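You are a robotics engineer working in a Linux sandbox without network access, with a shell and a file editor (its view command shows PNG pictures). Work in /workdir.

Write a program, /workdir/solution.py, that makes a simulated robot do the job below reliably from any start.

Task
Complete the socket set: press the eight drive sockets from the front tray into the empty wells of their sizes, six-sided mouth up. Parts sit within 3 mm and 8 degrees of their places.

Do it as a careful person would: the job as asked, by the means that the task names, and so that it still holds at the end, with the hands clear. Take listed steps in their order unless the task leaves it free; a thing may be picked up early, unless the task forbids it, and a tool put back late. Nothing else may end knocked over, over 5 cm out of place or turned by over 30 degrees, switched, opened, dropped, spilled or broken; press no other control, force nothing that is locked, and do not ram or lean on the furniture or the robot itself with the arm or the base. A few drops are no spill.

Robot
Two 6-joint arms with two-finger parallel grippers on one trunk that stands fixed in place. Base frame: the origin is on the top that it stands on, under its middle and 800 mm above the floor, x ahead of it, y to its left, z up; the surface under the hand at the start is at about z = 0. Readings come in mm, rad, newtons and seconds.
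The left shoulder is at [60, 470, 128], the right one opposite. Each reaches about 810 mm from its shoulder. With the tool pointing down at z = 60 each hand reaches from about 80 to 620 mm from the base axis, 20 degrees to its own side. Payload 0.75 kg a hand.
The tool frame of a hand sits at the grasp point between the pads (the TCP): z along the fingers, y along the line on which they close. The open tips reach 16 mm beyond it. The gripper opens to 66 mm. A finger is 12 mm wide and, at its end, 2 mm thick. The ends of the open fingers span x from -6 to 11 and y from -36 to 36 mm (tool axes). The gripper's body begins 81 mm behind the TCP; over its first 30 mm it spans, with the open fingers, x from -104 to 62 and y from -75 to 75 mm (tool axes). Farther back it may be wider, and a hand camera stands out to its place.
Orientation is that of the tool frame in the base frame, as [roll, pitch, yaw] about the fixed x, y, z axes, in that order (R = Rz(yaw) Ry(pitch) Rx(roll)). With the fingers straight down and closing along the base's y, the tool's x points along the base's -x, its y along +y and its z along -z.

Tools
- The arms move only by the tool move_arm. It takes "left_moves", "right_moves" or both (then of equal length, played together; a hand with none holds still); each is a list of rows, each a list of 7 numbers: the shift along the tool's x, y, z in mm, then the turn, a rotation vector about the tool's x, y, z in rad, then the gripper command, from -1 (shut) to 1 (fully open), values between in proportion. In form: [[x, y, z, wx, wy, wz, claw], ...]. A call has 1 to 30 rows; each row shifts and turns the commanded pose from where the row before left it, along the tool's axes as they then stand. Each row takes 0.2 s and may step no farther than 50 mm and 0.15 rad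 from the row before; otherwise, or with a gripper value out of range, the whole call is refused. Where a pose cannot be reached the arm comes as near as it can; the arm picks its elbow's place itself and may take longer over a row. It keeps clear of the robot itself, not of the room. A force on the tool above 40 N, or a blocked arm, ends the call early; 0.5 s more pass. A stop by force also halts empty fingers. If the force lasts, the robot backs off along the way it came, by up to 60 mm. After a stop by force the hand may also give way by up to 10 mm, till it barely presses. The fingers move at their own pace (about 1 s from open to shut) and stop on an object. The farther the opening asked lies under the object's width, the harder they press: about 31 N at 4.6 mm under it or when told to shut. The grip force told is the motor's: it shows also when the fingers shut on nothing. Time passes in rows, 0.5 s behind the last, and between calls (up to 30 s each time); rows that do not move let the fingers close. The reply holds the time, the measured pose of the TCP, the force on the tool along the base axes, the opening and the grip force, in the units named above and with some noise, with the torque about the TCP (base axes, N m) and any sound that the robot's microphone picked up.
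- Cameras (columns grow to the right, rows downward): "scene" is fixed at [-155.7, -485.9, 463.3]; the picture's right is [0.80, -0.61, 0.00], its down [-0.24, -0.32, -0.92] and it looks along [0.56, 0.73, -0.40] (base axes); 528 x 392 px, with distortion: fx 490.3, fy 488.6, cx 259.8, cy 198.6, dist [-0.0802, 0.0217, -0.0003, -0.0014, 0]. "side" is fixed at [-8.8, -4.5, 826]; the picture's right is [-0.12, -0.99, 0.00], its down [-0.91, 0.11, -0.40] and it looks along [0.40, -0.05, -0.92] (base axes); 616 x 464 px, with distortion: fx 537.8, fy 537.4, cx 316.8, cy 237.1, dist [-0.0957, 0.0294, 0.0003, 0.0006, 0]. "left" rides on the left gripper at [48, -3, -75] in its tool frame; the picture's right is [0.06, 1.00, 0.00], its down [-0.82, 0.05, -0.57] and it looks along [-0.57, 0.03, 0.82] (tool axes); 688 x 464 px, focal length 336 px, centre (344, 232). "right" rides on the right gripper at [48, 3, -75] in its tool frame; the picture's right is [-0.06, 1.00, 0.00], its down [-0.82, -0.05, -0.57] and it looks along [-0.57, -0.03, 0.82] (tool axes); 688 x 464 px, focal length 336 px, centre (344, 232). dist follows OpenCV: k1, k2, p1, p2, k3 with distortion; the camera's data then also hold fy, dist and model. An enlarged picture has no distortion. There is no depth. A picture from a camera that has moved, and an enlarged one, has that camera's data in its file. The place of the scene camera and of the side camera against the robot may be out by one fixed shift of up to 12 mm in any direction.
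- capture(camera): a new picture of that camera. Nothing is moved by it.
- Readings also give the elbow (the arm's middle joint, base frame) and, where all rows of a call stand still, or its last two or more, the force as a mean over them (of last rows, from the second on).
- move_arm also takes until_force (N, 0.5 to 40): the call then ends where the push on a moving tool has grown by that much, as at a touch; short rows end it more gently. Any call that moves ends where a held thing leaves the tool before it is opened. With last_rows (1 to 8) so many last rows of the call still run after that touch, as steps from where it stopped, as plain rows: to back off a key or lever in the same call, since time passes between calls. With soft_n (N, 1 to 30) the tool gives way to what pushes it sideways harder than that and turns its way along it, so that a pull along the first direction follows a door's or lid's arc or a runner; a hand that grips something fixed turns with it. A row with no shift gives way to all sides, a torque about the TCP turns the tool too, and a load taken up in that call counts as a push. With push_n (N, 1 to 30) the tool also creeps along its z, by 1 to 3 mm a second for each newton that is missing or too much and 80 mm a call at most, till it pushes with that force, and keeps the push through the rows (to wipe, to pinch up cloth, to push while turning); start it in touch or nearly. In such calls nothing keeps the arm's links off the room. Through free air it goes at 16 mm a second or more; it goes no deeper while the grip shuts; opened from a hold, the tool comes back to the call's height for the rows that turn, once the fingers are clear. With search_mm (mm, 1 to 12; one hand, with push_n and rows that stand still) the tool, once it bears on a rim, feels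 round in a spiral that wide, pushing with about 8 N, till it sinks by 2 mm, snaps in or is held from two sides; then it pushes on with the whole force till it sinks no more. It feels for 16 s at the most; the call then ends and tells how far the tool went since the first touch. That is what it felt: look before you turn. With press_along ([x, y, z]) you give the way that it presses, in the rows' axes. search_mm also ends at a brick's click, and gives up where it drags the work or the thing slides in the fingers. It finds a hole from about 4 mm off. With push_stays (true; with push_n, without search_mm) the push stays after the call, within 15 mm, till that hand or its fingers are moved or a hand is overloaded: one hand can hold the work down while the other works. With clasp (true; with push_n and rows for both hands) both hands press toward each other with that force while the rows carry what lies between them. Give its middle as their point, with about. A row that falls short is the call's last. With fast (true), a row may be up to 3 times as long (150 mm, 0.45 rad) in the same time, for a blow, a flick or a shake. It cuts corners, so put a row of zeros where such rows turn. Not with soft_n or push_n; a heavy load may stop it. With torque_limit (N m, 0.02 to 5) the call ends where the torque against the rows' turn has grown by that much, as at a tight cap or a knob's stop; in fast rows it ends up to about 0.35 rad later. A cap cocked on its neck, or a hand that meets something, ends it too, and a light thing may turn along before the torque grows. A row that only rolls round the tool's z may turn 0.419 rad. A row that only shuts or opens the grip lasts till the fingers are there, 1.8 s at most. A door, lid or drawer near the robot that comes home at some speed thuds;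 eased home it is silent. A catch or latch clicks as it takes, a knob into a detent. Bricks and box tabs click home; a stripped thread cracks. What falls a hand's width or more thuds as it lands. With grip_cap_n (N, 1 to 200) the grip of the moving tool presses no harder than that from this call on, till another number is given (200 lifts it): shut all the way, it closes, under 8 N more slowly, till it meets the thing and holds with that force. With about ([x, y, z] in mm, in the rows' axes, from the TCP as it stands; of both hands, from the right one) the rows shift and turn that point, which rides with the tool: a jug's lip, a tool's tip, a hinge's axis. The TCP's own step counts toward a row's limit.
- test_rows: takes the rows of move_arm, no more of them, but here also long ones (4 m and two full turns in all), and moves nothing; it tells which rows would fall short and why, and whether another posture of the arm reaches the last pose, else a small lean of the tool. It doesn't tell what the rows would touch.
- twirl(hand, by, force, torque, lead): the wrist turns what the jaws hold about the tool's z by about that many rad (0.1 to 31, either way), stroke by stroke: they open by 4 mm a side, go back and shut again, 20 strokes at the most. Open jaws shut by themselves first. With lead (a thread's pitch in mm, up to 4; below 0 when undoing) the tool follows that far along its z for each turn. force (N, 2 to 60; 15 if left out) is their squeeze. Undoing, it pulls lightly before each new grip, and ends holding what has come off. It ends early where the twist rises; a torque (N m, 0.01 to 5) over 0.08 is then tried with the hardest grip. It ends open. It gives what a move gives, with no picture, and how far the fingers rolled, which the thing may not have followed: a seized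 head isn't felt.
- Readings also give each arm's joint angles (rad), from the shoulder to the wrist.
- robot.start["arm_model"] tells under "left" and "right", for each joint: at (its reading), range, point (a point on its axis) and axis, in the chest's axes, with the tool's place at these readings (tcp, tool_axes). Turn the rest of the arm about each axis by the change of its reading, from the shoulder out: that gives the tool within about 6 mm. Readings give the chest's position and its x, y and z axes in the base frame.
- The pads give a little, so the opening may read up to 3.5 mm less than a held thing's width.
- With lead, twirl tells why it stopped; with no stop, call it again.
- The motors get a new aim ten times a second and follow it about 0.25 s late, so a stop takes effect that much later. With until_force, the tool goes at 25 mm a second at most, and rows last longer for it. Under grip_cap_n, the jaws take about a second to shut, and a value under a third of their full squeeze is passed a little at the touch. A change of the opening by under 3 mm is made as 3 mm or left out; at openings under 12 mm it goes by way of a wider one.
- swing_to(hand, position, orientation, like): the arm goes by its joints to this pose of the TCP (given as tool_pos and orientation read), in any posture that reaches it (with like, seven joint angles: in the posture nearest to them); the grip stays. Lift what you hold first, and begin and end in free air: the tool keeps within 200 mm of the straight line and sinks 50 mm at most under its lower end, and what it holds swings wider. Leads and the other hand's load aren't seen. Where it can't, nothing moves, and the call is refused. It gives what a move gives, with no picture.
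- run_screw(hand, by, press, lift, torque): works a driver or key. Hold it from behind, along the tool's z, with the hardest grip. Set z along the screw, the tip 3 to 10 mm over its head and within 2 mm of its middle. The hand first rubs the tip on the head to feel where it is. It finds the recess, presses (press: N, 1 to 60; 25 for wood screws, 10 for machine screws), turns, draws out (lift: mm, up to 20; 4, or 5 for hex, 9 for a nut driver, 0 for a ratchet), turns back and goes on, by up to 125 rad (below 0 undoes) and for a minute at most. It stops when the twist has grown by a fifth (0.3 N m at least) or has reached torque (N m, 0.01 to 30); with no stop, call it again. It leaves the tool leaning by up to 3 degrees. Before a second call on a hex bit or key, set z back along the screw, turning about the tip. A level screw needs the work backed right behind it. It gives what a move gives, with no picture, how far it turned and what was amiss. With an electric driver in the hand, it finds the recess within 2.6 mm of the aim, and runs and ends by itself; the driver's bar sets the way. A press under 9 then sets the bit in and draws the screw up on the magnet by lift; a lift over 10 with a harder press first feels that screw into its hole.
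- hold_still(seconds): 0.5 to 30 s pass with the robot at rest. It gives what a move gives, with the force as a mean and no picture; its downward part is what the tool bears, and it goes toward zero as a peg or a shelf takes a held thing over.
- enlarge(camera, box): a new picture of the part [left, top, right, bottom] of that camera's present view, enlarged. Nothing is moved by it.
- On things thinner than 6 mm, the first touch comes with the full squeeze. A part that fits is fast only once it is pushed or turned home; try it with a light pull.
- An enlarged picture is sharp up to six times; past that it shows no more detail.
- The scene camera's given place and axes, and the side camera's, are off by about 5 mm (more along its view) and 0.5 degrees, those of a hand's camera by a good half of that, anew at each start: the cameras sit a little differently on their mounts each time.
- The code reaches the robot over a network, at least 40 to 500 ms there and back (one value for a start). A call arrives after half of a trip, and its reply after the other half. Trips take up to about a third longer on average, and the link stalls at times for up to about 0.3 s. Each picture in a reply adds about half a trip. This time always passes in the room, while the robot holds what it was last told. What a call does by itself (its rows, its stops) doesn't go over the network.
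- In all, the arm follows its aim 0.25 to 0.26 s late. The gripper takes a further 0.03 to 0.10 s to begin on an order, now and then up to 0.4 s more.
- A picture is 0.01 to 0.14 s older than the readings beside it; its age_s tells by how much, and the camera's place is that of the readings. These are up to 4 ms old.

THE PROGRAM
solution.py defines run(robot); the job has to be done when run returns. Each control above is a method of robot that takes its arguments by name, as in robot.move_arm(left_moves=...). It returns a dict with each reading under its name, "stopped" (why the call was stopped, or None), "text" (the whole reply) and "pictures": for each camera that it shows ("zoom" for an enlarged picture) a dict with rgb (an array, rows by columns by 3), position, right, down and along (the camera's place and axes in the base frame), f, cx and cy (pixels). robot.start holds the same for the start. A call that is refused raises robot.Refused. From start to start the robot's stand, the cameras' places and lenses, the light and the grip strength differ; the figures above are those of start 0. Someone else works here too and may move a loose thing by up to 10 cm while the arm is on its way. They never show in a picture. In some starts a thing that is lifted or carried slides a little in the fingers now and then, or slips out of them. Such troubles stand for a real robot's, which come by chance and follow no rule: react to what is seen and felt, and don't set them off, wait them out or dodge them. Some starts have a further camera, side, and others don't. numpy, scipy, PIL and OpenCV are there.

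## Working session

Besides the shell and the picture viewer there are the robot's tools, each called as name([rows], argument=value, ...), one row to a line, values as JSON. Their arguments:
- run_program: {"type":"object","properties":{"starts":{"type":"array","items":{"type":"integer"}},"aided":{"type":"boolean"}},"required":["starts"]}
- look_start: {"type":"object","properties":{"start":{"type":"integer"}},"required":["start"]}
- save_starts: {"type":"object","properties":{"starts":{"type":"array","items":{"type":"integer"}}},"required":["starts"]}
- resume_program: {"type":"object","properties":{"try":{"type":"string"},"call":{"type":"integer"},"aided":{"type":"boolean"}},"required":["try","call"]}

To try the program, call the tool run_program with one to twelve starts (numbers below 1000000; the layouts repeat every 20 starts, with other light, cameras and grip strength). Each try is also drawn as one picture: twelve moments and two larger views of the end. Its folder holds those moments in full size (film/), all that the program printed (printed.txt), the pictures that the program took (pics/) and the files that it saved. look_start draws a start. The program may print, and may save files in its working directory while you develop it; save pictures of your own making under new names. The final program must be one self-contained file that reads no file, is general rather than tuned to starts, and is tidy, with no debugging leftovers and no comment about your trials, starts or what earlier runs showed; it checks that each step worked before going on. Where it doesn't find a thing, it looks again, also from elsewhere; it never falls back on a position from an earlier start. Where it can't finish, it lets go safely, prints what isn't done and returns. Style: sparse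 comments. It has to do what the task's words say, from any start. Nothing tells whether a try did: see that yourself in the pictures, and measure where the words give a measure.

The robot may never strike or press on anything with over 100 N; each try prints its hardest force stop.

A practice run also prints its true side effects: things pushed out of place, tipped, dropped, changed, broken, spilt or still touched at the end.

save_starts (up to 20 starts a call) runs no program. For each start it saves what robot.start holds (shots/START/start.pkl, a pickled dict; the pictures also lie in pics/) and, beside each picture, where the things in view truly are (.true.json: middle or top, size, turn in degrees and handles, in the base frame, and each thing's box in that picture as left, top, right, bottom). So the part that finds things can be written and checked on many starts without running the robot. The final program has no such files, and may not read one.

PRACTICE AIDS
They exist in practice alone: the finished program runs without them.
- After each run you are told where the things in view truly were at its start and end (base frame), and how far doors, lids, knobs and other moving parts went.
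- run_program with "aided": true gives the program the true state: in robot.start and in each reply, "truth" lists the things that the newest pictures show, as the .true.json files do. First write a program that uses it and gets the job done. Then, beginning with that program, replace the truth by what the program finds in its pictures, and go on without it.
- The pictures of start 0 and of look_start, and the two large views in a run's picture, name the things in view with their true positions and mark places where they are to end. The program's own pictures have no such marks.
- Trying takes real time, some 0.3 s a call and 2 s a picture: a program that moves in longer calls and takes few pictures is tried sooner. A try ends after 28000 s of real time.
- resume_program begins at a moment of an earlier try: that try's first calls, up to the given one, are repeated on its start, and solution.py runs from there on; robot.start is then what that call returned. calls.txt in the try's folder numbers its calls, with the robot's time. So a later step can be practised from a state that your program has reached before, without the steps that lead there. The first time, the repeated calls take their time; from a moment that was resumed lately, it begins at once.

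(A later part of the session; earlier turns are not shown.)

```bash
cd /workdir && cat src/f_hold.py src/e_case.py
```

```text
# ---------------------------------------------------------------- loose sockets

class Socket:
    """A socket that is to be fitted: top is the middle of its rim, and normal points out of its mouth."""

    def __init__(self, size, top, normal=UP, mark=None):
        self.size, self.top, self.normal, self.mark = np.array(size), top, normal, mark
        self.radius, self.length = size
        self.bore, self.well = self.radius - 1.2, None

    @property
    def middle(self):
        return self.top - self.length / 2 * self.normal

    def __str__(self):
        return 'the socket of %.0f x %.0f mm' % (2 * self.radius, self.length)


def lying_curves(view, centres, axis, radius, stations):
    """The two sides of lying cylinders as that camera sees them, and the near halves of rings round them."""
    side = unit(np.cross(view.C - centres, axis))[:, None]
    line = np.linspace(-0.9, 0.9, 8)[:, None] * max(stations) * axis
    a = np.linspace(0.35, np.pi - 0.35, 8)[:, None]
    arc = radius * (np.cos(a) * side + np.sin(a) * np.cross(axis, side))
    return centres[:, None, None] + np.stack([line + radius * side, line - radius * side] + [arc + t * axis for t in stations], 1)


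def lying_scores(views, centres, angles, radius, stations, blur):
    """How clearly the pictures show each of those curves, for each angle and centre."""
    total, count = np.zeros((len(angles), len(centres), 2 + len(stations))), np.zeros((len(centres), 1))
    for view in views:
        px = view.f / (view.C[2] - FLOOR)
        slopes, shown = image_slopes(view, blur * px), view.shows(centres, 10 * px)
        count[shown] += 1
        for k, angle in enumerate(angles):
            uv = view.project(lying_curves(view, centres[shown], level_way(angle), radius, stations))
            total[k, shown] += edge_strength(slopes, uv, np.gradient(uv, axis=2)).mean(2)
    return total / np.maximum(count, 1.5)


def find_lying(views, places, size):
    """The likeliest socket of that size that lies at one of the places on the tray's floor, and its score."""
    radius, half = size[0] * 1.02, size[1] / 2

    def outline(centres, angles, blur):
        scores = (lying_scores(views, centres, angles, radius, (-half, half), blur) + 0.05).prod(2) ** 0.25 - 0.05
        return scores.max(0), angles[scores.argmax(0)]

    places, found = places + radius * UP, []
    rough, angles = outline(places, np.arange(16) * np.pi / 16, 1.0)
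    for _ in range(5):
        i = rough.argmax()
        near = places[i] + grid(np.arange(-2, 2.1, 0.5), np.arange(-2, 2.1, 0.5), [0.0])
        fine, turns = outline(near, angles[i] + np.arange(-4, 5) * 0.035, 0.5)
        found.append((fine.max(), near[fine.argmax()], turns[fine.argmax()]))
        rough[np.linalg.norm(places - places[i], axis=1) < 5] = 0
    score, middle, angle = max(found, key=lambda f: f[0])
    grooves = half - np.arange(2.0, 4.1, 0.25)          # a groove runs round the foot
    rings = lying_scores(views, middle[None], [angle], radius, np.r_[-grooves, grooves], 0.25)[0, 0, 2:].reshape(2, -1).max(1)
    normal = level_way(angle) * (1 if rings[0] > rings[1] else -1)
    TRACE('lying', size.round(1), middle.round(1), normal, 'score %.2f' % score, 'rings', rings, [(round(f[0], 2), f[1][:2].round()) for f in found if norm(f[1] - middle) > 15][:1])
    return score, Socket(size, middle + half * normal, normal)


class Hold:
    """Where a socket sits in the frame of the fingers: the middle of its rim, and its axis towards the foot."""

    def __init__(self, arm, socket, top, axis):
        self.arm, self.socket, self.top, self.axis = arm, socket, top, axis

    @property
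    def foot(self):
        return self.top + self.socket.length * self.axis

    def tilt(self):
        return np.arccos(-(self.arm.pose()[1] @ self.axis)[2])

    def picture(self, zoom=None):
        arm, zoom = self.arm, zoom or (4.0 if self.socket.radius < 11 else 3.0)
        return arm.picture(arm.place_of(self.top), zoom).posed(*arm.mount())

    def calibrate(self):
        """Measures the hold while the socket still stands where it was."""
        socket, view, (p, R) = self.socket, self.picture(), self.arm.pose()
        normal = R.T @ socket.normal
        guess = (R.T @ (socket.top - p)) * [1, 0, 1]
        a, b = plane_axes(normal)
        centres = guess + grid(np.arange(-4, 4.1, 0.4), np.arange(-2, 2.1, 0.4)) @ [a, b]
        best = centres[rim_scores(view, socket.radius, centres, normal, 0.5).argmax()]
        rim = trace_rim(view, best, socket.radius, normal, 0.9, n=96)
        TRACE('   calibrate', guess, best, rim and (rim.centre, rim.outer, socket.radius, rim.cover, rim.oval))
        if not rim or abs(rim.outer - socket.radius) > 0.7 or rim.oval > 0.05:
            return False
        self.top, self.axis, socket.radius = rim.centre, unit(-normal * [1, 0, 1]), rim.outer
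        slopes = image_slopes(view, view.f / 600)
        socket.bore = max(rim.outer - np.arange(0.7, 2.0, 0.05), key=lambda r: circle_scores(view, slopes, r, self.top, normal))
        return True

    def locate(self, span, depth):
        """Finds the rim near where it is expected, whether or not the fingers hold the socket yet."""
        view, socket = self.picture(2.5), self.socket
        sight, slopes = unit(self.top - view.C), image_slopes(view, view.f / 400)
        across = np.arange(-span, span + 0.01, 0.4)
        tops = self.top + grid(across, across, np.arange(-depth, depth + 0.01, 1.5)) @ [*plane_axes(sight), sight]
        scores = sum(circle_scores(view, slopes, r, tops, self.axis) for r in (socket.radius, socket.bore)) / 2
        TRACE('   locate', tops[scores.argmax()] - self.top, 'score %.2f' % scores.max(), 'call', len(self.arm.robot.log))
        if scores.max() > 0.3:
            self.top = tops[scores.argmax()]
        return scores.max() > 0.3

    def measure(self):
        """The socket may have slid along its axis, or have swung about the middle of the grip."""
        view, found, socket = self.picture(), [], self.socket
        slopes = image_slopes(view, view.f / 600)
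        depth = (TIP - self.top[2]) / self.axis[2] / 2
        for swing in np.arange(-30, 31) * 0.02:
            axis = turn([0, swing, 0]) @ self.axis
            tops = self.top + depth * self.axis + np.arange(-depth - 9, depth + 2, 0.15)[:, None] * axis
            scores = sum(circle_scores(view, slopes, r, tops, axis) for r in (socket.radius, socket.bore)) / 2
            found.append((scores.max() * (0.93 if swing else 1), tops[scores.argmax()], axis))
        score, top, axis = max(found, key=lambda f: f[0])
        TRACE('   held', top, np.degrees(axis[0]).round(1), 'score %.2f unswung %.2f' % (score, found[30][0]), self.arm.width)
        if score > 0.4:
            self.top, self.axis = top, axis
        return score > 0.4

    def upright(self, yaw):
        """The attitude with that yaw in which the socket is vertical."""
        return attitude(yaw) @ turn_onto(self.axis, UP)


# ---------------------------------------------------------------- the case

def best_line(points, direction):
    """The line near that direction through most of the points: (point, direction, members)."""
    best = np.zeros(len(points), bool)
    for i, p in enumerate(points):
        for q in points[:i]:
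            if norm(q - p) > 60 and abs(unit(q - p) @ direction) > 0.9:
                d = unit(q - p)
                near = np.abs((points - p) @ [-d[1], d[0]]) < 3.5
                if near.sum() > best.sum():
                    best = near
    if best.sum() < 5:
        return None
    middle = points[best].mean(0)
    d = np.linalg.svd(points[best] - middle)[2][0]
    return middle, d * np.sign(d @ direction), best


class Case:
    """The seated sockets stand in three rows round the tray: left, back and right."""

    def __init__(self, marks):
        marks = [m for m in marks if len(m.seen) >= 2 and abs(m.p[2] - TOP) < 3]
        P = np.array([m.p[:2] for m in marks]).reshape(-1, 2)
        one = best_line(P, np.array([1.0, 0.0]))
        other = one and best_line(P[np.abs(P[:, 1] - one[0][1]) > 150], one[1])
        if not other:
            raise Trouble('the side rows of the case were not found')
        self.ahead = unit(one[1] + other[1])
        self.left = np.array([-self.ahead[1], self.ahead[0]])
        self.sides = sorted([one[0] @ self.left, other[0] @ self.left])
        local = self.local(P)
        between = (local[:, 1] > self.sides[0] + 20) & (local[:, 1] < self.sides[1] - 20)
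        rows = P[between & (local[:, 0] > np.median(local[~between, 0]) + 60)]
        back = best_line(rows, self.left)
        if not back:
            raise Trouble('the back row of the case was not found')
        self.back = back[0] @ self.ahead
        self.seated = sorted((m for m in marks if abs(self.inset(m.p)) < 9), key=lambda m: self.bearing(m.p))
        self.front = min(self.local(m.p)[0] for m in self.seated)

    def local(self, p):
        return np.asarray(p)[..., :2] @ np.column_stack([self.ahead, self.left])

    def place(self, x, y, z):
        return at_level(x * self.ahead + y * self.left, z)

    def tray(self, x=0.0, y=0.0, height=0.0):
        """A place given from the middle of the tray's floor."""
        return self.place(self.back - 190 + x, np.mean(self.sides) + y, FLOOR + height)

    def room(self, P):
        """How far points lie inside the tray's sloping walls."""
        return (TRAY - np.abs(self.local(P - self.tray()))).min(-1) + 0.12 * (P[..., 2] - FLOOR)

    def inset(self, p):
        """How far a point lies inside the three rows."""
        x, y = self.local(p)
        return min(self.back - x, y - self.sides[0], self.sides[1] - y)

    def outward(self, p):
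        """The way across the row that is nearest to a point, out of the case."""
        x, y = self.local(p)
        nearest = np.argmin([self.back - x, y - self.sides[0], self.sides[1] - y])
        return at_level((self.ahead, -self.left, self.left)[nearest], 0)

    def bearing(self, p):
        x, y = self.local(p)
        return np.arctan2(y - np.mean(self.sides), x - self.back + 200)

    def gaps(self):
        """Places in the rows that are wide enough for a well: (middle, width, the two neighbours)."""
        found = []
        for a, b in zip(self.seated, self.seated[1:]):
            d = b.p - a.p
            width = norm(d) - a.outer - b.outer
            if 13 < width < 45:
                found.append((at_level(a.p + unit(d) * (a.outer + width / 2), DECK), width, (a, b)))
        return found


SPOKES = np.array([[np.cos(a), np.sin(a), 0] for a in np.arange(72) * np.pi / 36])


def lifted(view, P, z):
    """Where the lines of sight to the points pass the level z."""
    return (P + (view.C - P) * ((z - P[..., 2:]) / (view.C[2] - P[..., 2:])))[..., :2]


def find_circle(views, guess, span, radii, sign, visible, scale=4.0):
    """The best level circle near guess that is brighter outside (sign 1) or inside (-1): score, middle, radius."""
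    half = span + radii.max() + 2
    lo, steps = guess[:2] - half, np.arange(-span, span + 0.1, 0.5)
    middles = grid(steps, steps) + guess[:2]
    ij = np.rint((middles[:, None, None] + radii[:, None, None] * SPOKES[:, :2] - lo) * scale).astype(int)
    i, j = ij[..., 0], ij[..., 1]
    score, count = 0, 20
    for view in views:
        flat = cv2.GaussianBlur(np.log(view.flatten(guess[2], lo, lo + 2 * half, scale) + 8), (0, 0), 1.6)
        gx, gy = (g[i, j] for g in np.gradient(flat, 1 / scale))
        ok = visible(view, np.dstack([*(lo[:, None, None] + np.indices(flat.shape) / scale), np.full(flat.shape, guess[2])]))[i, j]
        edge = sign * (gx * SPOKES[:, 0] + gy * SPOKES[:, 1]) - np.abs(gx * SPOKES[:, 1] - gy * SPOKES[:, 0])
        score, count = score + (ok * np.tanh(np.maximum(edge, 0) / 0.3)).sum(-1), count + ok.sum(-1)
    score = score / count
    i, k = np.unravel_index(score.argmax(), score.shape)
    return score.max(), at_level(middles[i], guess[2]), radii[k]


def refine_circle(views, c, r, sign, visible, spread):
    """Middle and radius to a fraction of a pixel; the level may change by about spread."""
    off, level, pull = np.arange(-1.5, 1.5, 0.05), c[2], (0.3 / spread) ** 2
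    for window in (1.0, 0.7, 0.5):
        A, b = [], []
        for view in views:
            profile = view.sample(c + SPOKES[:, None] * (r + off)[:, None])
            i, height = peaks(sign * gaussian_filter1d(profile, 5, axis=1, order=1) / 0.05, np.abs(off) < window)
            d = c + r * SPOKES - view.C
            ok = (height > 2) & visible(view, view.C + d)
            A.append(np.column_stack([SPOKES[:, :2], -(d * SPOKES).sum(1) / d[:, 2], np.ones(len(d))])[ok])
            b.append((off[0] + 0.05 * i)[ok])
        A, b, x = np.vstack(A), np.concatenate(b), np.zeros(4)
        for _ in range(8):
            w = 1 / (1 + ((b - A @ x) / 0.25) ** 2) ** 2
            x = np.linalg.solve(A.T @ (A * w[:, None]) + np.diag([0.01, 0.01, pull, 0.01]),
                                A.T @ (w * b) + [0, 0, pull * (level - c[2]), 0])
        c, r = c + x[:3], r + x[3]
    return c, r


class Well:
    """An empty well, measured by the edges of its mouth and floor and kept relative to its two neighbours."""

    def __init__(self, views, gap, seated):
        middle, width, self.neighbours = gap
        posts = [m for m in seated if norm(m.p - middle) < 60]

        def in_sight(view, P):
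            return np.all([np.linalg.norm(lifted(view, P, z) - m.p[:2], axis=-1) > m.outer + 1.3
                           for m in posts for z in (DECK + 1, DECK + 6, TOP)], axis=0)

        def through_mouth(view, P):
            return in_sight(view, P) & (np.linalg.norm(lifted(view, P, DECK) - mouth[:2], axis=-1) < wide - 1)

        self.mouth_score, mouth, wide = find_circle(views, middle, 5, np.arange(-4, 2, 0.4) + width / 2, 1, in_sight)
        mouth, wide = refine_circle(views, mouth, wide, 1, in_sight, 0.01)
        self.floor_score, floor, radius = max(
            (find_circle(views, at_level(mouth, z), 1.5, np.arange(wide - 4.8, wide - 1.5, 0.3), -1, through_mouth)
             for z in np.arange(-30, -23, 1.5) + TOP), key=lambda found: found[0])
        floor, self.radius = refine_circle(views, floor, radius, -1, through_mouth, 2.0)
        self.depth = TOP - floor[2] + 0.8
        self.offset = floor - np.mean([m.p for m in self.neighbours], axis=0)
        self.takes, self.filled, self.tries = None, False, 0
        self.score = min(self.mouth_score + 0.1, self.floor_score) * (norm((floor - mouth)[:2]) < 2)

    def at(self, z):
        return at_level(np.mean([m.p for m in self.neighbours], axis=0) + self.offset, z)
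```

```bash
cd /workdir && cat src/b_vision.py src/d_map.py
```

```text
# ---------------------------------------------------------------- pictures

class View:
    """A picture with the pose of its camera: place C, and axes R (right, down, along)."""

    def __init__(self, pic):
        self.gray = pic['rgb'].astype(np.float32).mean(axis=2)
        self.cache = {}
        self.f, self.c = pic['f'], np.array([pic['cx'], pic['cy']]) - 0.5
        self.C = np.array(pic['position'], float)
        self.R = Rotation.from_matrix(np.column_stack([pic['right'], pic['down'], pic['along']])).as_matrix()

    def blurred(self, sigma):
        sigma = max(round(sigma * 2) / 2, 0.5)
        if sigma not in self.cache:
            self.cache[sigma] = cv2.GaussianBlur(self.gray, (0, 0), sigma)
        return self.cache[sigma]

    def posed(self, C, R):
        other = copy.copy(self)
        other.C, other.R = C, R
        return other

    def project(self, P):
        q = (P - self.C) @ self.R
        return q[..., :2] / np.maximum(q[..., 2:], 1e-3) * self.f + self.c

    def shows(self, P, margin):
        uv = self.project(P)
        return ((uv > margin) & (uv < np.array(self.gray.shape[::-1]) - margin)).all(-1)

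    def sample(self, P, image=None):
        uv = self.project(P)
        return map_coordinates(self.gray if image is None else image, [uv[..., 1], uv[..., 0]], order=1, cval=np.nan)

    def rays(self, P):
        return unit((P - self.C) @ self.R)

    def on_plane(self, rays, point, normal=UP):
        d = rays @ self.R.T
        return self.C + d * (((point - self.C) @ normal) / (d @ normal))[..., None]

    def flatten(self, z, lo, hi, scale, image=None):
        """Picture of the level plane at z; its rows run along x, its columns along y."""
        n = np.ceil((np.asarray(hi) - lo) * scale).astype(int)
        K = np.array([[self.f, 0, self.c[0]], [0, self.f, self.c[1]], [0, 0, 1]])
        M = np.column_stack([[0, 1 / scale, 0], [1 / scale, 0, 0], at_level(lo, z) - self.C])
        return cv2.warpPerspective(self.gray if image is None else image, K @ self.R.T @ M, (n[1], n[0]),
                                   flags=cv2.INTER_LINEAR | cv2.WARP_INVERSE_MAP)


def fit_oval(ang, rad, ok):
    A = np.column_stack([np.ones_like(ang), np.cos(ang), np.sin(ang), np.cos(2 * ang), np.sin(2 * ang)])
    w = ok.astype(float)
    for soft in (1.0, 0.5, 0.3, 0.2, 0.15, 0.15):
        c = np.linalg.solve(A.T @ (A * w[:, None]) + np.diag([1e-9, 1e-3, 1e-3, 0.3, 0.3]), A.T @ (w * rad))
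        res = rad - A @ c
        w = ok / (1 + (res / soft) ** 2) ** 2
    return c, res


def peaks(g, mask):
    """For each row: the place (to a fraction of a sample) and the height of its highest peak."""
    g = np.where(mask & np.isfinite(g), g, -1e9)
    i = np.clip(g.argmax(axis=1), 1, g.shape[1] - 2)
    k = np.arange(len(g))
    a, b, c = g[k, i - 1], g[k, i], g[k, i + 1]
    good = (a > -1e8) & (c > -1e8) & (b >= a) & (b >= c)
    return i + np.where(good, 0.5 * (a - c) / np.minimum(a - 2 * b + c, -1e-9), 0), np.where(good, b, 0)


class Rim:
    """A socket's bright rim as traced in one picture."""

    def __init__(self, **fields):
        self.__dict__.update(fields)


def trace_rim(view, centre, radius, normal=UP, reach=1.6, n=48):
    a, b = plane_axes(normal)
    ang = np.arange(n) * 2 * np.pi / n
    dirs = np.cos(ang)[:, None] * a + np.sin(ang)[:, None] * b
    centre = np.array(centre, float)
    px = norm(centre - view.C) / view.f
    step, oval = 0.08, np.zeros(n)
    off = np.arange(-5.0, 3.5, step)
    for window in (reach, 0.9, 0.6):
        r = np.maximum((radius + oval)[:, None] + off, 0)
        profile = view.sample(centre + dirs[:, None] * r[..., None])
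        g = gaussian_filter1d(profile, max(0.6 * px, 0.12) / step, axis=1, order=1) / step
        i, fall = peaks(-g, np.abs(off) <= window)
        out = off[0] + i * step
        top = np.nan_to_num(profile[np.arange(n), np.clip(i - 0.8 / step, 0, len(off) - 1).astype(int)])
        ok = (fall > max(15, 0.3 * np.percentile(fall, 80))) & (top > 0.5 * np.percentile(top, 80))
        if ok.sum() < 0.35 * n:
            return None
        outer = radius + oval + out
        c, res = fit_oval(ang, outer, ok)
        origin, centre = centre, centre + c[1] * a + c[2] * b
        radius, oval = c[0], c[3] * np.cos(2 * ang) + c[4] * np.sin(2 * ang)
        if not 4 < radius < 19:
            return None
    tol = max(0.12, 0.45 * px)
    ok &= np.abs(res) < tol
    j, rise = peaks(g, (off < out[:, None] - 0.7) & (off > out[:, None] - 3.6))
    width = (i - j) * step
    both = ok & (rise > 0.35 * fall)
    wall = np.median(width[both]) if both.any() else 1.5
    both &= np.abs(width - wall) < 2 * tol
    line = origin + dirs * (outer - np.where(both, width, wall) / 2)[:, None]
    return Rim(centre=centre, outer=radius, mid=radius - wall / 2, wall=wall, cover=ok.mean(), both=both.mean(),
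               oval=np.hypot(c[3], c[4]) / radius, bright=np.median(top[ok]), rays=view.rays(line[ok]),
               middle=view.rays(centre))


def ring_kernel(r):
    k = int(r + 3)
    y, x = np.mgrid[-k:k + 1, -k:k + 1]
    kernel = np.clip(1.2 - np.abs(np.hypot(x, y) - r), 0, 1).astype(np.float32)
    return kernel / kernel.sum()


def find_rims(view, z, reach=290.0, scale=1.6):
    """All level rims near height z, within reach of the camera."""
    h, w = view.gray.shape
    pixels = grid(np.linspace(0, w, 13), np.linspace(0, h, 13))
    d = unit(np.column_stack([(pixels - view.c) / view.f, np.ones(len(pixels))])) @ view.R.T
    P = view.C + d * np.minimum((view.C[2] - z) / np.maximum(-d[:, 2], 1e-3), reach)[:, None]
    lo, hi = P[:, :2].min(0), P[:, :2].max(0)
    blur = max(0.3, 0.3 * view.f / (view.C[2] - z) / scale)
    flat = view.flatten(z, lo, hi, scale, cv2.GaussianBlur(view.gray, (0, 0), blur))
    ridge = cv2.morphologyEx(flat, cv2.MORPH_TOPHAT, cv2.getStructuringElement(cv2.MORPH_ELLIPSE, (9, 9)))
    ridge = np.clip((ridge - 12) / 45, 0, 1)
    radii = np.arange(4.2, 18.5, 0.6)
    cover = np.array([cv2.filter2D(ridge, -1, ring_kernel(r * scale), borderType=cv2.BORDER_CONSTANT) for r in radii])
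    score = cover[:-4] - 0.7 * cover[4:]
    best, which = score.max(0), score.argmax(0)
    ii, jj = np.nonzero((best == cv2.dilate(best, np.ones((7, 7)))) & (best > 0.33))
    found = []
    for k in np.argsort(-best[ii, jj])[:120]:
        i, j = ii[k], jj[k]
        c, r = at_level(lo + np.array([i, j]) / scale, z), radii[which[i, j]] + 0.9
        if norm(c - view.C) > reach or any(norm(c - o.centre) + r < o.outer + 2 for o in found):
            continue
        rim = trace_rim(view, c, r)
        if rim and rim.cover > 0.6 and rim.both > 0.3 and rim.oval < 0.12 and rim.bright > 110 and rim.outer > 4.7:
            found.append(rim)
    rims = []
    for rim in sorted(found, key=lambda o: -o.outer * o.cover ** 2):
        if all(norm(rim.centre - o.centre) > 0.8 * (o.outer + rim.outer) for o in rims):
            rims.append(rim)
    return rims


def rim_scores(view, radius, centres, normal, blur):
    """For each centre, the share of the circle that shows the outer edge of a bright rim, within about blur."""
    a, b = plane_axes(normal)
    ang = np.arange(48) * np.pi / 24
    dirs = np.cos(ang)[:, None] * a + np.sin(ang)[:, None] * b
    image = view.blurred(0.5 * blur * view.f / norm(centres.mean(0) - view.C))
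    inside, outside = (view.sample(centres[:, None] + r * dirs, image) for r in (radius - blur, radius + blur))
    return np.tanh(np.nan_to_num(np.maximum(inside - outside, -10)) / 70).mean(1)


def image_slopes(view, sigma):
    image = cv2.GaussianBlur(np.log(view.gray + 25), (0, 0), sigma)
    return [g * sigma for g in np.gradient(image)[::-1]]


def edge_strength(slopes, uv, along):
    """From 0 to 1: how clearly the picture has an edge, bright on either side, at these pixels and that way."""
    t = unit(along)
    gx, gy = (map_coordinates(g, [uv[..., 1], uv[..., 0]], order=1) for g in slopes)
    edge = np.abs(gx * t[..., 1] - gy * t[..., 0]) - 2 * np.abs(gx * t[..., 0] + gy * t[..., 1])
    return np.tanh(np.maximum(edge, 0) / 0.06)


def circle_scores(view, slopes, radius, centres, normal):
    ang = np.arange(48) * np.pi / 24
    uv = view.project(centres[..., None, :] + radius * np.column_stack([np.cos(ang), np.sin(ang)]) @ plane_axes(normal))
    return edge_strength(slopes, uv, np.roll(uv, 1, -2) - np.roll(uv, -1, -2)).mean(-1)


# Outline of an open finger in the tool frame, for y > 0: upper edge, end, lower edge.
FINGER_EDGES = [((9.0, 33.0, 16.0), (14.0, 40.0, -5.3)), ((9.0, 33.0, 16.0), (-1.15, 33.0, 16.1)),
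                ((-1.15, 33.0, 16.1), (-5.8, 33.0, -11.7))]


def camera_on_fingers(views, place, axes):
    """The camera's true place in the tool frame, from the dark outline of the open fingers."""
    still = views[0]
    image = cv2.GaussianBlur(np.log(np.percentile([v.gray for v in views], 75, axis=0) + 8), (0, 0), 0.7)

    def project(P, c):
        q = (P - c) @ axes
        return q[..., :2] / q[..., 2:] * still.f + still.c

    points, normals = [], []
    for side in (-1, 1):
        inside = project(np.array([4.0, 33.0 * side, 8.0]), place)
        for (a, b), (t0, t1) in zip(np.array(FINGER_EDGES) * [1, side, 1], ((0.15, 0.6), (0.2, 0.8), (0.1, 0.7))):
            u, v = project(np.array([a, b]), place)
            n = unit(np.array([u[1] - v[1], v[0] - u[0]]))
            points += [a + t * (b - a) for t in np.linspace(t0, t1, 10)]
            normals += [n * np.sign(n @ (u - inside))] * 10
    points, normals = np.array(points), np.array(normals)

    def value(uv):
        return map_coordinates(image, [uv[..., 1], uv[..., 0]], order=1, mode='nearest')

    steps = np.arange(-12, 12.1, 0.75)
    shifts = np.array([[x, y, z] for x in steps for y in steps[6:-6] for z in steps])
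    uv = project(points, (place + shifts)[:, None])
    best = place + shifts[np.minimum(value(uv + 3 * normals) - value(uv - 3 * normals), 0.8).sum(1).argmax()]
    off = np.arange(-6, 6.1, 0.25)
    for _ in range(4):
        uv = project(points, best)
        i, rise = peaks(np.gradient(np.exp(value(uv[:, None] + normals[:, None] * off[:, None])), axis=1), True)
        miss = off[0] + 0.25 * i
        J = np.column_stack([((project(points, best + 0.1 * e) - uv) * normals).sum(1) / 0.1 for e in np.eye(3)])
        w = (rise > 0) / (1 + (miss / 1.5) ** 2)
        best = best + np.linalg.solve(J.T @ (J * w[:, None]) + 1e-3 * np.eye(3), J.T @ (w * miss))
    return best if np.median(np.abs(miss)) < 1.0 else None


# ---------------------------------------------------------------- the map

VIEW_SPREAD = np.array([0.25] * 3 + [0.002] * 3)    # what the error model leaves unexplained in a camera pose


class Mark:
    """A level socket rim: middle p and mid-line radius; its height is expected at level, give or take spread."""

    def __init__(self, p, mid, level=TOP - 1, spread=2.5):
        self.p, self.mid, self.level, self.spread = np.array(p, float), mid, level, spread
        self.seen = []
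        self.present = True

    def shows_in(self, view):
        return any(v is view for v, _ in self.seen)

    @property
    def outer(self):
        return self.mid + float(np.median([rim.wall for _, rim in self.seen])) / 2


def rim_misfit(C, R, rays, middles, p, mid, f):
    """Misfits of rays to level circles, in units of their noise, with slopes for the camera and the circle."""
    d, dm = (np.einsum('...ij,...j->...i', R, r) for r in (rays, middles))
    t = (p[..., 2] - C[..., 2]) / d[:, 2]
    spoke = unit(d[:, :2] / -d[:, 2:] - dm[..., :2] / -dm[..., 2:])
    m = np.column_stack([spoke, -(spoke * d[:, :2]).sum(1) / d[:, 2]])
    noise = t * np.hypot(0.25 / f, 0.0003) * np.linalg.norm(m, axis=1)
    r = (((C + d * t[:, None] - p)[:, :2] * spoke).sum(1) - mid) / noise
    m = m / noise[:, None] + np.outer(r / (t * d[:, 2]), UP)
    return r, np.column_stack([m, np.cross(d * t[:, None], m), -m, -1 / noise])


class Map:
    def __init__(self, arms):
        self.arms, self.views, self.marks = arms, [], []

    def add(self, view, pairs):
        if view not in self.views:
            self.views.append(view)
        for mark, rim in pairs:
            mark.seen.append((view, rim))
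            if mark not in self.marks:
                self.marks.append(mark)

    def adjust(self, rounds=3):
        """Gauss-Newton over the arms' errors, the camera poses and the marks."""
        views, marks, ne = self.views, self.marks, len(ERROR_SPREAD)
        index = {view: i for i, view in enumerate(views)}
        sights = [(index[view], j, rim.middle, rim.rays[::2]) for j, mark in enumerate(marks) for view, rim in mark.seen]
        if not sights:
            return
        rays = np.vstack([s[3] for s in sights])
        vi, mi, middles = (np.concatenate([[s[k]] * len(s[3]) for s in sights]) for k in range(3))
        v0 = ne * len(self.arms)
        m0 = v0 + 6 * len(views)
        size = m0 + 4 * len(marks)
        columns = np.hstack([v0 + 6 * vi[:, None] + np.arange(6), m0 + 4 * mi[:, None] + np.arange(4)])
        for k in range(rounds):
            r, J = rim_misfit(np.array([v.C for v in views])[vi], np.array([v.R for v in views])[vi], rays, middles,
                              np.array([m.p for m in marks])[mi], np.array([m.mid for m in marks])[mi],
                              np.array([v.f for v in views])[vi])
            soft = 1.5 * 3.0 ** max(rounds - 3 - k, 0)
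            w = 1 / np.sqrt(1 + (r / soft) ** 2)
            J = sparse.csr_matrix(((J * w[:, None]).ravel(), columns.ravel(), np.arange(len(r) + 1) * 10), (len(r), size))
            H, g = (J.T @ J).toarray(), J.T @ (w * r)

            def tie(cols, slopes, misfit):
                H[np.ix_(cols, cols)] += slopes.T @ slopes
                g[cols] += slopes.T @ misfit

            for a, arm in enumerate(self.arms):
                tie(a * ne + np.arange(ne), np.diag(1 / ERROR_SPREAD), arm.errors / ERROR_SPREAD)
                if arm.true_lens is not None:
                    tie(a * ne + np.arange(30, 33), np.eye(3), arm.lens + arm.errors[30:33] - arm.true_lens)
            for i, view in enumerate(views):
                C, R, slopes = view.arm.camera(view.q, slopes=True)
                cols = np.r_[self.arms.index(view.arm) * ne + np.arange(ne), v0 + 6 * i + np.arange(6)]
                tie(cols, np.hstack([-slopes, np.eye(6)]) / VIEW_SPREAD[:, None],
                    np.r_[view.C - C, turn_of(view.R @ R.T)] / VIEW_SPREAD)
            for j, mark in enumerate(marks):
                tie(m0 + 4 * j + np.arange(4), np.diag([0.01, 0.01, 1 / mark.spread, 0.01]),
                    np.array([0, 0, (mark.p[2] - mark.level) / mark.spread, 0]))
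            step = -cho_solve(cho_factor(H), g)
            for arm, d in zip(self.arms, step[:v0].reshape(-1, ne)):
                arm.errors += d
            for view, d in zip(views, step[v0:m0].reshape(-1, 6)):
                view.C, view.R = view.C + d[:3], turn(d[3:]) @ view.R
            for mark, d in zip(marks, step[m0:].reshape(-1, 4)):
                mark.p, mark.mid = mark.p + d[:3], mark.mid + d[3]
        last = views[-1]
        C, R = last.arm.camera(last.q)
        last.arm.fix = np.r_[last.C - C, turn_of(last.R @ R.T)]

    def weed(self):
        """Drops double marks, and the sightings that do not fit. Tells whether there were any of those."""
        dropped = False
        for mark in self.marks:
            misfit = [np.median(np.abs(rim_misfit(v.C, v.R, rim.rays, rim.middle, mark.p, mark.mid, v.f)[0])) for v, rim in mark.seen]
            if misfit and max(misfit) > 1.6:
                del mark.seen[int(np.argmax(misfit))]
                dropped = True
        kept = []
        for mark in sorted(self.marks, key=lambda m: -len(m.seen)):
            if mark.seen and not any(mark.present and m.present and norm(m.p - mark.p) < m.mid for m in kept):
                kept.append(mark)
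        self.marks = kept
        return dropped

    def explore(self, view, doubt, within=lambda p: True):
        """Takes in a picture whose pose may be out by about doubt: finds its rims and ties them to known marks."""
        shown = [m for m in self.marks if m.shows_in(view)]
        known = [m for m in self.marks if m.present and m not in shown]
        rims = [rim for rim in find_rims(view, TOP - 1)
                if within(rim.centre) and all(norm(view.on_plane(rim.middle, m.p) - m.p) > m.mid for m in shown)]
        fresh = [Mark(rim.centre, rim.mid) for rim in rims]
        self.add(view, zip(fresh, rims))
        self.adjust(4)
        for new, old in match_marks(fresh, known, doubt):
            old.seen += new.seen
            self.marks.remove(new)
        self.adjust(6)
        while self.weed():
            self.adjust(2)

    def retrace(self, view):
        """Looks for the known marks that a picture should show. Returns how far off each was found."""
        misses = []
        for mark in self.marks:
            if mark.present and view.shows(mark.p, -5) and norm(mark.p - view.C) < 300 and not mark.shows_in(view):
                rim = trace_rim(view, mark.p, mark.outer, reach=1.8)
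                if (rim and rim.cover > 0.5 and rim.both > 0.3 and rim.oval < 0.04 and rim.bright > 90
                        and abs(rim.mid - mark.mid) < 0.25 + 0.02 * mark.mid and norm(rim.centre - mark.p) < 2.5):
                    self.add(view, [(mark, rim)])
                    misses.append(norm(rim.centre - mark.p))
        return misses

    def track(self, view):
        """Takes in a picture whose pose is nearly known. Returns the marks that it shows."""
        for _ in range(2):
            misses = self.retrace(view)
            if not misses:
                break
            self.adjust(4 if max(misses) > 0.8 else 2)
        if self.weed():
            self.adjust(2)
        return [m for m in self.marks if m.shows_in(view)]


def match_marks(fresh, known, doubt):
    """Pairs of marks that are the same rim, under the likeliest small shift, turn and scaling."""
    if not fresh or not known:
        return []
    a, b = (np.array([m.p[0] + 1j * m.p[1] for m in marks]) for marks in (fresh, known))
    ra, rb = (np.array([m.mid for m in marks]) for marks in (fresh, known))
    alike = np.abs(ra[:, None] - rb) < 0.35 + 0.004 * doubt * rb + 0.02 * rb
    best = (-np.inf, [])
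    seeds = [(i, b[j] - a[i]) for i, j in zip(*np.nonzero(alike & (np.abs(a[:, None] - b) < 3 * doubt)))]
    for i, shift in seeds + [(0, 0j)]:
        moved, twist = a + shift, 0j
        for _ in range(3):
            gap = np.abs(moved[:, None] - b)
            near = np.where(alike, gap, 99.0).argmin(1)
            hit = np.where(alike, gap, 99.0).min(1) < 4.5
            if hit.any():
                x, y = a[hit] - a[hit].mean(), b[near[hit]] - a[hit]
                shift = y.mean()
                twist = (np.conj(x) * (y - shift)).sum() / ((np.abs(x) ** 2).sum() + (250 / doubt) ** 2)
                moved = a + shift + twist * (a - a[hit].mean())
        clash = ~hit & (gap < ra[:, None] + rb).any(1)
        score = 3 * (1 - (np.abs(moved - b[near])[hit] / 6) ** 2).sum() - 2 * clash.sum() - abs(shift / doubt) ** 2
        if score > best[0]:
            best = (score, [(fresh[k], known[near[k]]) for k in np.nonzero(hit)[0]])
    return best[1]
```

```bash
cd /workdir && cat dev/mk.sh dev/tr2.sh dev/topple.py dev/e3.py dev/full.py dev/hook.py dev/cs.py; sh dev/tr2.sh 033_start30 | cut -c1-220 | head -80; ls runs/033_start30
```

```text
cat src/*.py dev/hook.py "$@" > solution.py
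grep '^lying\|CENTRE\|STAND\|gripped\|locate\|settled\|  down\|TROUBLE\|^PICK' runs/$1/trace.txt | sed 's/np.float64//g; s/array//g; s/the socket of //; s/\(\.[0-9][0-9]\)[0-9]*/\1/g; s/  */ /g; s/\[ /[/g' | cut -c1-150
def topple(job, size, spot, yaw, push=0, height=3, pitch=0.85):
    socket = min((s for s in job.sockets if s.mark.present), key=lambda s: norm(s.size * [2, 1] - size))
    arm = job.arms[int(spot[1] < 0)]
    job.pick(arm, socket, 0)
    hold = job.hold
    spot = job.case.tray(*spot, socket.radius * 0.8 + height)
    R = attitude(yaw, pitch)
    arm.travel(job.rise(arm), (at_level(spot, 75) - R @ hold.foot, R))
    arm.travel((spot - R @ hold.foot, R), speed=12)
    job.let_go()
    p, R = arm.pose()
    arm.travel((p + 60 * UP, R), (p + 80 * UP, attitude(yaw)))
    if push:
        try: s = job.search([arm], [socket.size])
        except Trouble: s = None
        if s:
            y, r = job.case.local(s.middle - job.case.tray())[1], s.radius
            x = job.case.local(s.middle - job.case.tray())[0]
            tips = np.array([4.0, 0, TIP]); R = attitude(0, 0.3 * push)
            arm.grip = -0.7
            a, b = job.case.tray(x - push * (r + 14), y, 4), job.case.tray(push * (47 - 2 * r - 7), y, 4)
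            arm.travel((a + 50 * UP - R @ tips, R)); arm.settle(tips, a, R); arm.travel((b - R @ tips, R), speed=2.0)
            arm.travel((b - push * np.array([6, 0, 0]) + 70 * UP - R @ tips, R))
    job.scan_tray()
def trial(robot, path, plan):
    TRACEFILE.append(open('trace.txt', 'w'))
    robot = ROBOT[0] = Rec(robot)
    try:
        job = restore(robot, path); job.stale = False; job.looks = 0
        if not job.sockets: job.assign()
        held = [min(job.sockets, key=lambda s: norm(s.size * [2, 1] - p[0])).well for p in plan]
        for _ in range(12):
            wells = [w for w in job.wells if not w.filled and w not in held]
            if wells: job.attempt(job.next_step, wells)
        for p in plan:
            job.attempt(topple, job, *p)
        KEEP(job, 'toppled')
        TRACE('TRUE', [(t['centre'], t['tilt'], t['yaw']) for t in robot.log[-1][2]['truth'] if 'socket' in t['name'] and t['tilt'] > 20])
        job.fill(); job.finish()
    finally:
        robot.save()
def run(robot):
    trial(robot, '/workdir/runs/026_start30/wells.job', [((28.3, 30), (0, 125), -1.5, 1, 8, 1.2), ((11.5, 25), (0, -140), 1.5, -1),
          ((24.8, 30), (0, -85), 1.1, 1, 8, 1.2), ((14, 25), (0, 60), -1.2, -1)])
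def run(robot):
    TRACEFILE.append(open('trace.txt', 'w'))
    robot = ROBOT[0] = Rec(robot)
    try:
        Job(robot).work()
    finally:
        robot.save()


# ---- development harness
import pickle, time, traceback, os
np.set_printoptions(suppress=True, linewidth=200, precision=2)
class Rec:
    def __init__(s, robot):
        s._r, s.start, s.Refused, s.log = robot, robot.start, robot.Refused, []
    def __getattr__(s, name):
        f = getattr(s._r, name)
        def call(**kw):
            rep = f(**kw); s.log.append((name, kw, rep)); return rep
        return call
    def save(s):
        pickle.dump((s.start, s.log), open('log.pkl', 'wb'))
class _P(pickle.Pickler):
    def persistent_id(s, o):
        if isinstance(o, Rec): return 'robot'
        if isinstance(o, type) and globals().get(o.__name__) is o and o.__name__ != 'Rotation': return 'class:' + o.__name__
        if isinstance(o, np.ndarray) and o.ndim >= 2 and o.shape[0] > 300 and o.shape[1] > 300: return 'image'
def keep(job, name):
    _P(open(name + '.job', 'wb')).dump(job); TRACE('kept', name, 'at call', len(job.robot.log))
def restore(robot, path):
    class U(pickle.Unpickler):
        def persistent_load(s, k):
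            return robot if k == 'robot' else None if k == 'image' else globals()[k[6:]]
    return U(open(path, 'rb')).load()
def truth(robot, near):
    for n, k, rep in reversed(robot.log):
        if rep.get('truth'):
            ts = [t for t in rep['truth'] if 'socket' in t['name']]
            if not ts: return None
            t = min(ts, key=lambda t: norm(np.array(t['centre'])[:2] - near[:2]))
            return {k: v for k, v in t.items() if k not in ('box', 'name')}

VERBOSE = [True]
def TRACE(*a):
    if TRACEFILE: print(*a, file=TRACEFILE[0], flush=True)
    elif VERBOSE[0]: print(*a)
TRACEFILE = []

ROBOT = [None]
def TRUTH(p):
    t = truth(ROBOT[0], p) if ROBOT[0] else None
    return t and (t['centre'], t['tilt'], t['size'][0])
def KEEP(job, name):
    if isinstance(job, list): pickle.dump([(v.gray.astype(np.float16), v.f, v.c, v.C, v.R) for v in job], open(name + '.pkl', 'wb'))
    else: keep(job, name)
"""sheet of pictures by run:call (1-based call number, nearest picture at or before)"""
import sys, cv2, pickle, numpy as np
logs = {}; sel = []
for a in sys.argv[1:]:
    run, c = a.split(':')
    if run not in logs: logs[run] = pickle.load(open('runs/%s/log.pkl' % run, 'rb'))[1]
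    i = int(c) - 1
    while not logs[run][i][2].get('pictures'): i -= 1
    im = list(logs[run][i][2]['pictures'].values())[0]['rgb'].copy()
    cv2.putText(im, '%s:%d' % (run, i + 1), (5, 25), 0, 0.8, (255, 255, 0), 2)
    sel.append(im)
n = 1 if len(sel) == 1 else 2 if len(sel) <= 4 else 3
w = 1032 // max(n, 1) if n > 1 else 900; h = int(w * 464 / 688)
sel = [cv2.resize(i, (w, h), interpolation=cv2.INTER_AREA) for i in sel]
while len(sel) % n: sel.append(sel[0] * 0)
cv2.imwrite('v/a.png', np.vstack([np.hstack(sel[i:i+n]) for i in range(0, len(sel), n)])[..., ::-1])
PICK 19 x 27 mm left lean 0 [281.42 98.41 34.96] call 0
PICK 14 x 27 mm left lean 5 [278.86 -73.34 34.98] call 48
PICK 22 x 30 mm right lean 0 [261.28 -30.19 37.92] call 91
PICK 18 x 27 mm right lean 0 [259.82 -202.37 34.78] call 138
TROUBLE a move was stopped: stopped in row 8 (left hand): the force on the tool passed its limit at 41 N (the readings are from after the stop); the c
lying [5.7 25.2] [269.3 -209.6 13.5] [-0.03 -1. -0. ] score 0.62 rings [0. 0.13] [((0.27), ([260., -122.]))]
 settled [-1.56 -1.04 -0.93] [-1.9 -1.8 0.1]
lying [12.4 30.2] [252.7 -84.8 20.2] [-0.03 -1. -0. ] score 0.33 rings [0.17 0.32] [((0.29), ([253., -70.]))]
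 settled [35.3 -26.36 90.36] [1.4 2.8 -0.2]
lying [6.9 25.1] [265.5 23. 14.6] [-0.35 0.94 0. ] score 0.53 rings [0.2 0.01] [((0.18), ([314., -21.]))]
 settled [-0.58 1.09 -2.35] [-2.2 2.9 0. ]
PICK 25 x 30 mm left lean 21 [260.02 -134.66 37.29] call 346
TROUBLE a move was stopped: stopped in row 10 (left hand): the held thing left the tool; the commanded pose is now the measured one call 360
PICK 25 x 30 mm left lean 15 [272.93 -116.24 37.55] call 376
lying [14.1 30.3] [304.1 123.9 22. ] [0.1 0.99 0. ] score 0.20 rings [0.07 0.06] [((0.19), ([302., -13.]))]
lying [5.7 25.2] [244.9 16.9 13.5] [-0.35 0.94 0. ] score 0.47 rings [0.16 0.1 ] [((0.15), ([300., 127.]))]
lying [6.9 25.4] [245.9 16.9 14.7] [-0.41 0.91 0. ] score 0.44 rings [0.2 0.01] [((0.2), ([305., 123.]))]
CENTRE 11 x 25 mm left 5.30 [244.23 16.62 10.85] 0.35 -0.25 25.19 14.0 call 470
 gripped 24.6 [-0.37 0.49 -1.5 ]
lying [5.7 25.2] [271.3 -52.1 13.5] [0.06 1. 0. ] score 0.59 rings [0.38 0. ] [((0.17), ([275., -34.]))]
STAND 11 x 25 mm left [271.97 -39.5 13.45] [0.06 1. 0. ] call 513
 settled [-0.83 1.05 -1.6 ] [-2. 1.9 0.1]
 locate [-0.67 -0.93 -3.51] score 0.52 call 520
 settled [0.48 -0.92 0.77] [-1.4 3.1 2.6]
 gripped 13.2 call 525
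 locate [3.32 0.73 -5.14] score 0.50 call 528
 settled [0.65 -2.37 4.92] [-1.2 2.3 9. ]
 down ([270.0, -55.0, 20.0], 0, 14.0) call 533
PICK 14 x 25 mm right lean 0 [271.94 -56.09 33.07] call 553
TROUBLE 14 x 25 mm is not where it was call 556
PICK 14 x 25 mm right lean 0 [271.95 -56.08 33.08] call 573
TROUBLE 14 x 25 mm is not where it was call 577
PICK 14 x 25 mm right lean 0 [272.07 -56.35 32.66] call 594
TROUBLE 14 x 25 mm is not where it was call 598
PICK 14 x 25 mm right lean 0 [272. -56.17 33.04] call 615
TROUBLE 14 x 25 mm is not where it was call 619
PICK 14 x 25 mm right lean 0 [271.96 -56.28 32.99] call 636
TROUBLE 14 x 25 mm is not where it was call 640
PICK 14 x 25 mm right lean 0 [271.95 -56.22 33.02] call 657
TROUBLE 14 x 25 mm is not where it was call 661
lying [14.1 30.3] [302.6 124. 22. ] [0.06 -1. -0. ] score 0.23 rings [0.02 0.08] [((0.2), ([302., -14.]))]
lying [5.7 25.2] [311.8 45.8 13.5] [-0.03 1. 0. ] score 0.22 rings [0.03 0.03] [((0.19), ([277., -51.]))]
TROUBLE no lying socket was found in the tray call 708
lying [14.1 30.3] [302.1 124.5 22. ] [0.03 -1. -0. ] score 0.27 rings [0.06 0.09] [((0.24), ([301., -9.]))]
lying [5.7 25.2] [276.3 -50.1 13.5] [0.99 0.13 0. ] score 0.21 rings [0.14 0.08] [((0.19), ([304., -25.]))]
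TROUBLE no lying socket was found in the tray call 755
lying [14.1 30.3] [301.6 123.5 22. ] [-0.1 -0.99 -0. ] score 0.28 rings [0.06 0.1 ] [((0.22), ([300., -11.]))]
lying [5.7 25.2] [281.2 -61.2 13.5] [0.96 0.28 0. ] score 0.26 rings [0.17 0.07] [((0.2), ([276., -46.]))]
TROUBLE no lying socket was found in the tray call 802
lying [14.1 30.3] [303.1 124.4 22. ] [0.09 -1. -0. ] score 0.19 rings [0.02 0.16] [((0.17), ([302., -12.]))]
lying [5.7 25.2] [277.8 -51.2 13.5] [1. -0.03 0. ] score 0.19 rings [0.08 0.06] [((0.16), ([313., 47.]))]
TROUBLE no lying socket was found in the tray call 849
lying [14.1 30.3] [302.1 123.5 22. ] [-0.03 -1. -0. ] score 0.28 rings [0.05 0.09] [((0.25), ([301., -12.]))]
lying [5.7 25.2] [277.2 -55.7 13.5] [0.95 0.32 0. ] score 0.22 rings [0.11 0.07] [((0.18), ([313., 122.]))]
TROUBLE no lying socket was found in the tray call 896
lying [14.1 30.3] [302.1 124.5 22. ] [-0. -1. -0.] score 0.24 rings [0.03 0.07] [((0.23), ([300., -10.]))]
lying [5.7 25.2] [303. -38.6 13.5] [1. 0.09 0. ] score 0.23 rings [0.08 0.04] [((0.19), ([275., -50.]))]
TROUBLE no lying socket was found in the tray call 943
calls.txt
film
film.png
log.pkl
pick0.job
pick138.job
pick346.job
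pick376.job
pick48.job
pick553.job
pick573.job
pick594.job
pick615.job
pick636.job
pick657.job
pick91.job
pics
printed.txt
retrieve435.job
retrieve678.job
retrieve725.job
retrieve772.job
retrieve819.job
retrieve866.job
retrieve913.job
solution.py
toppled.job
trace.txt
trouble199.job
trouble360.job
trouble556.job
trouble577.job
trouble598.job
trouble619.job
trouble640.job
trouble661.job
trouble708.job
trouble755.job
trouble802.job
trouble849.job
trouble896.job
trouble943.job
views226.pkl
views273.pkl
views323.pkl
views470.pkl
views513.pkl
views708.pkl
views755.pkl
views802.pkl
views849.pkl
views896.pkl
views943.pkl
```

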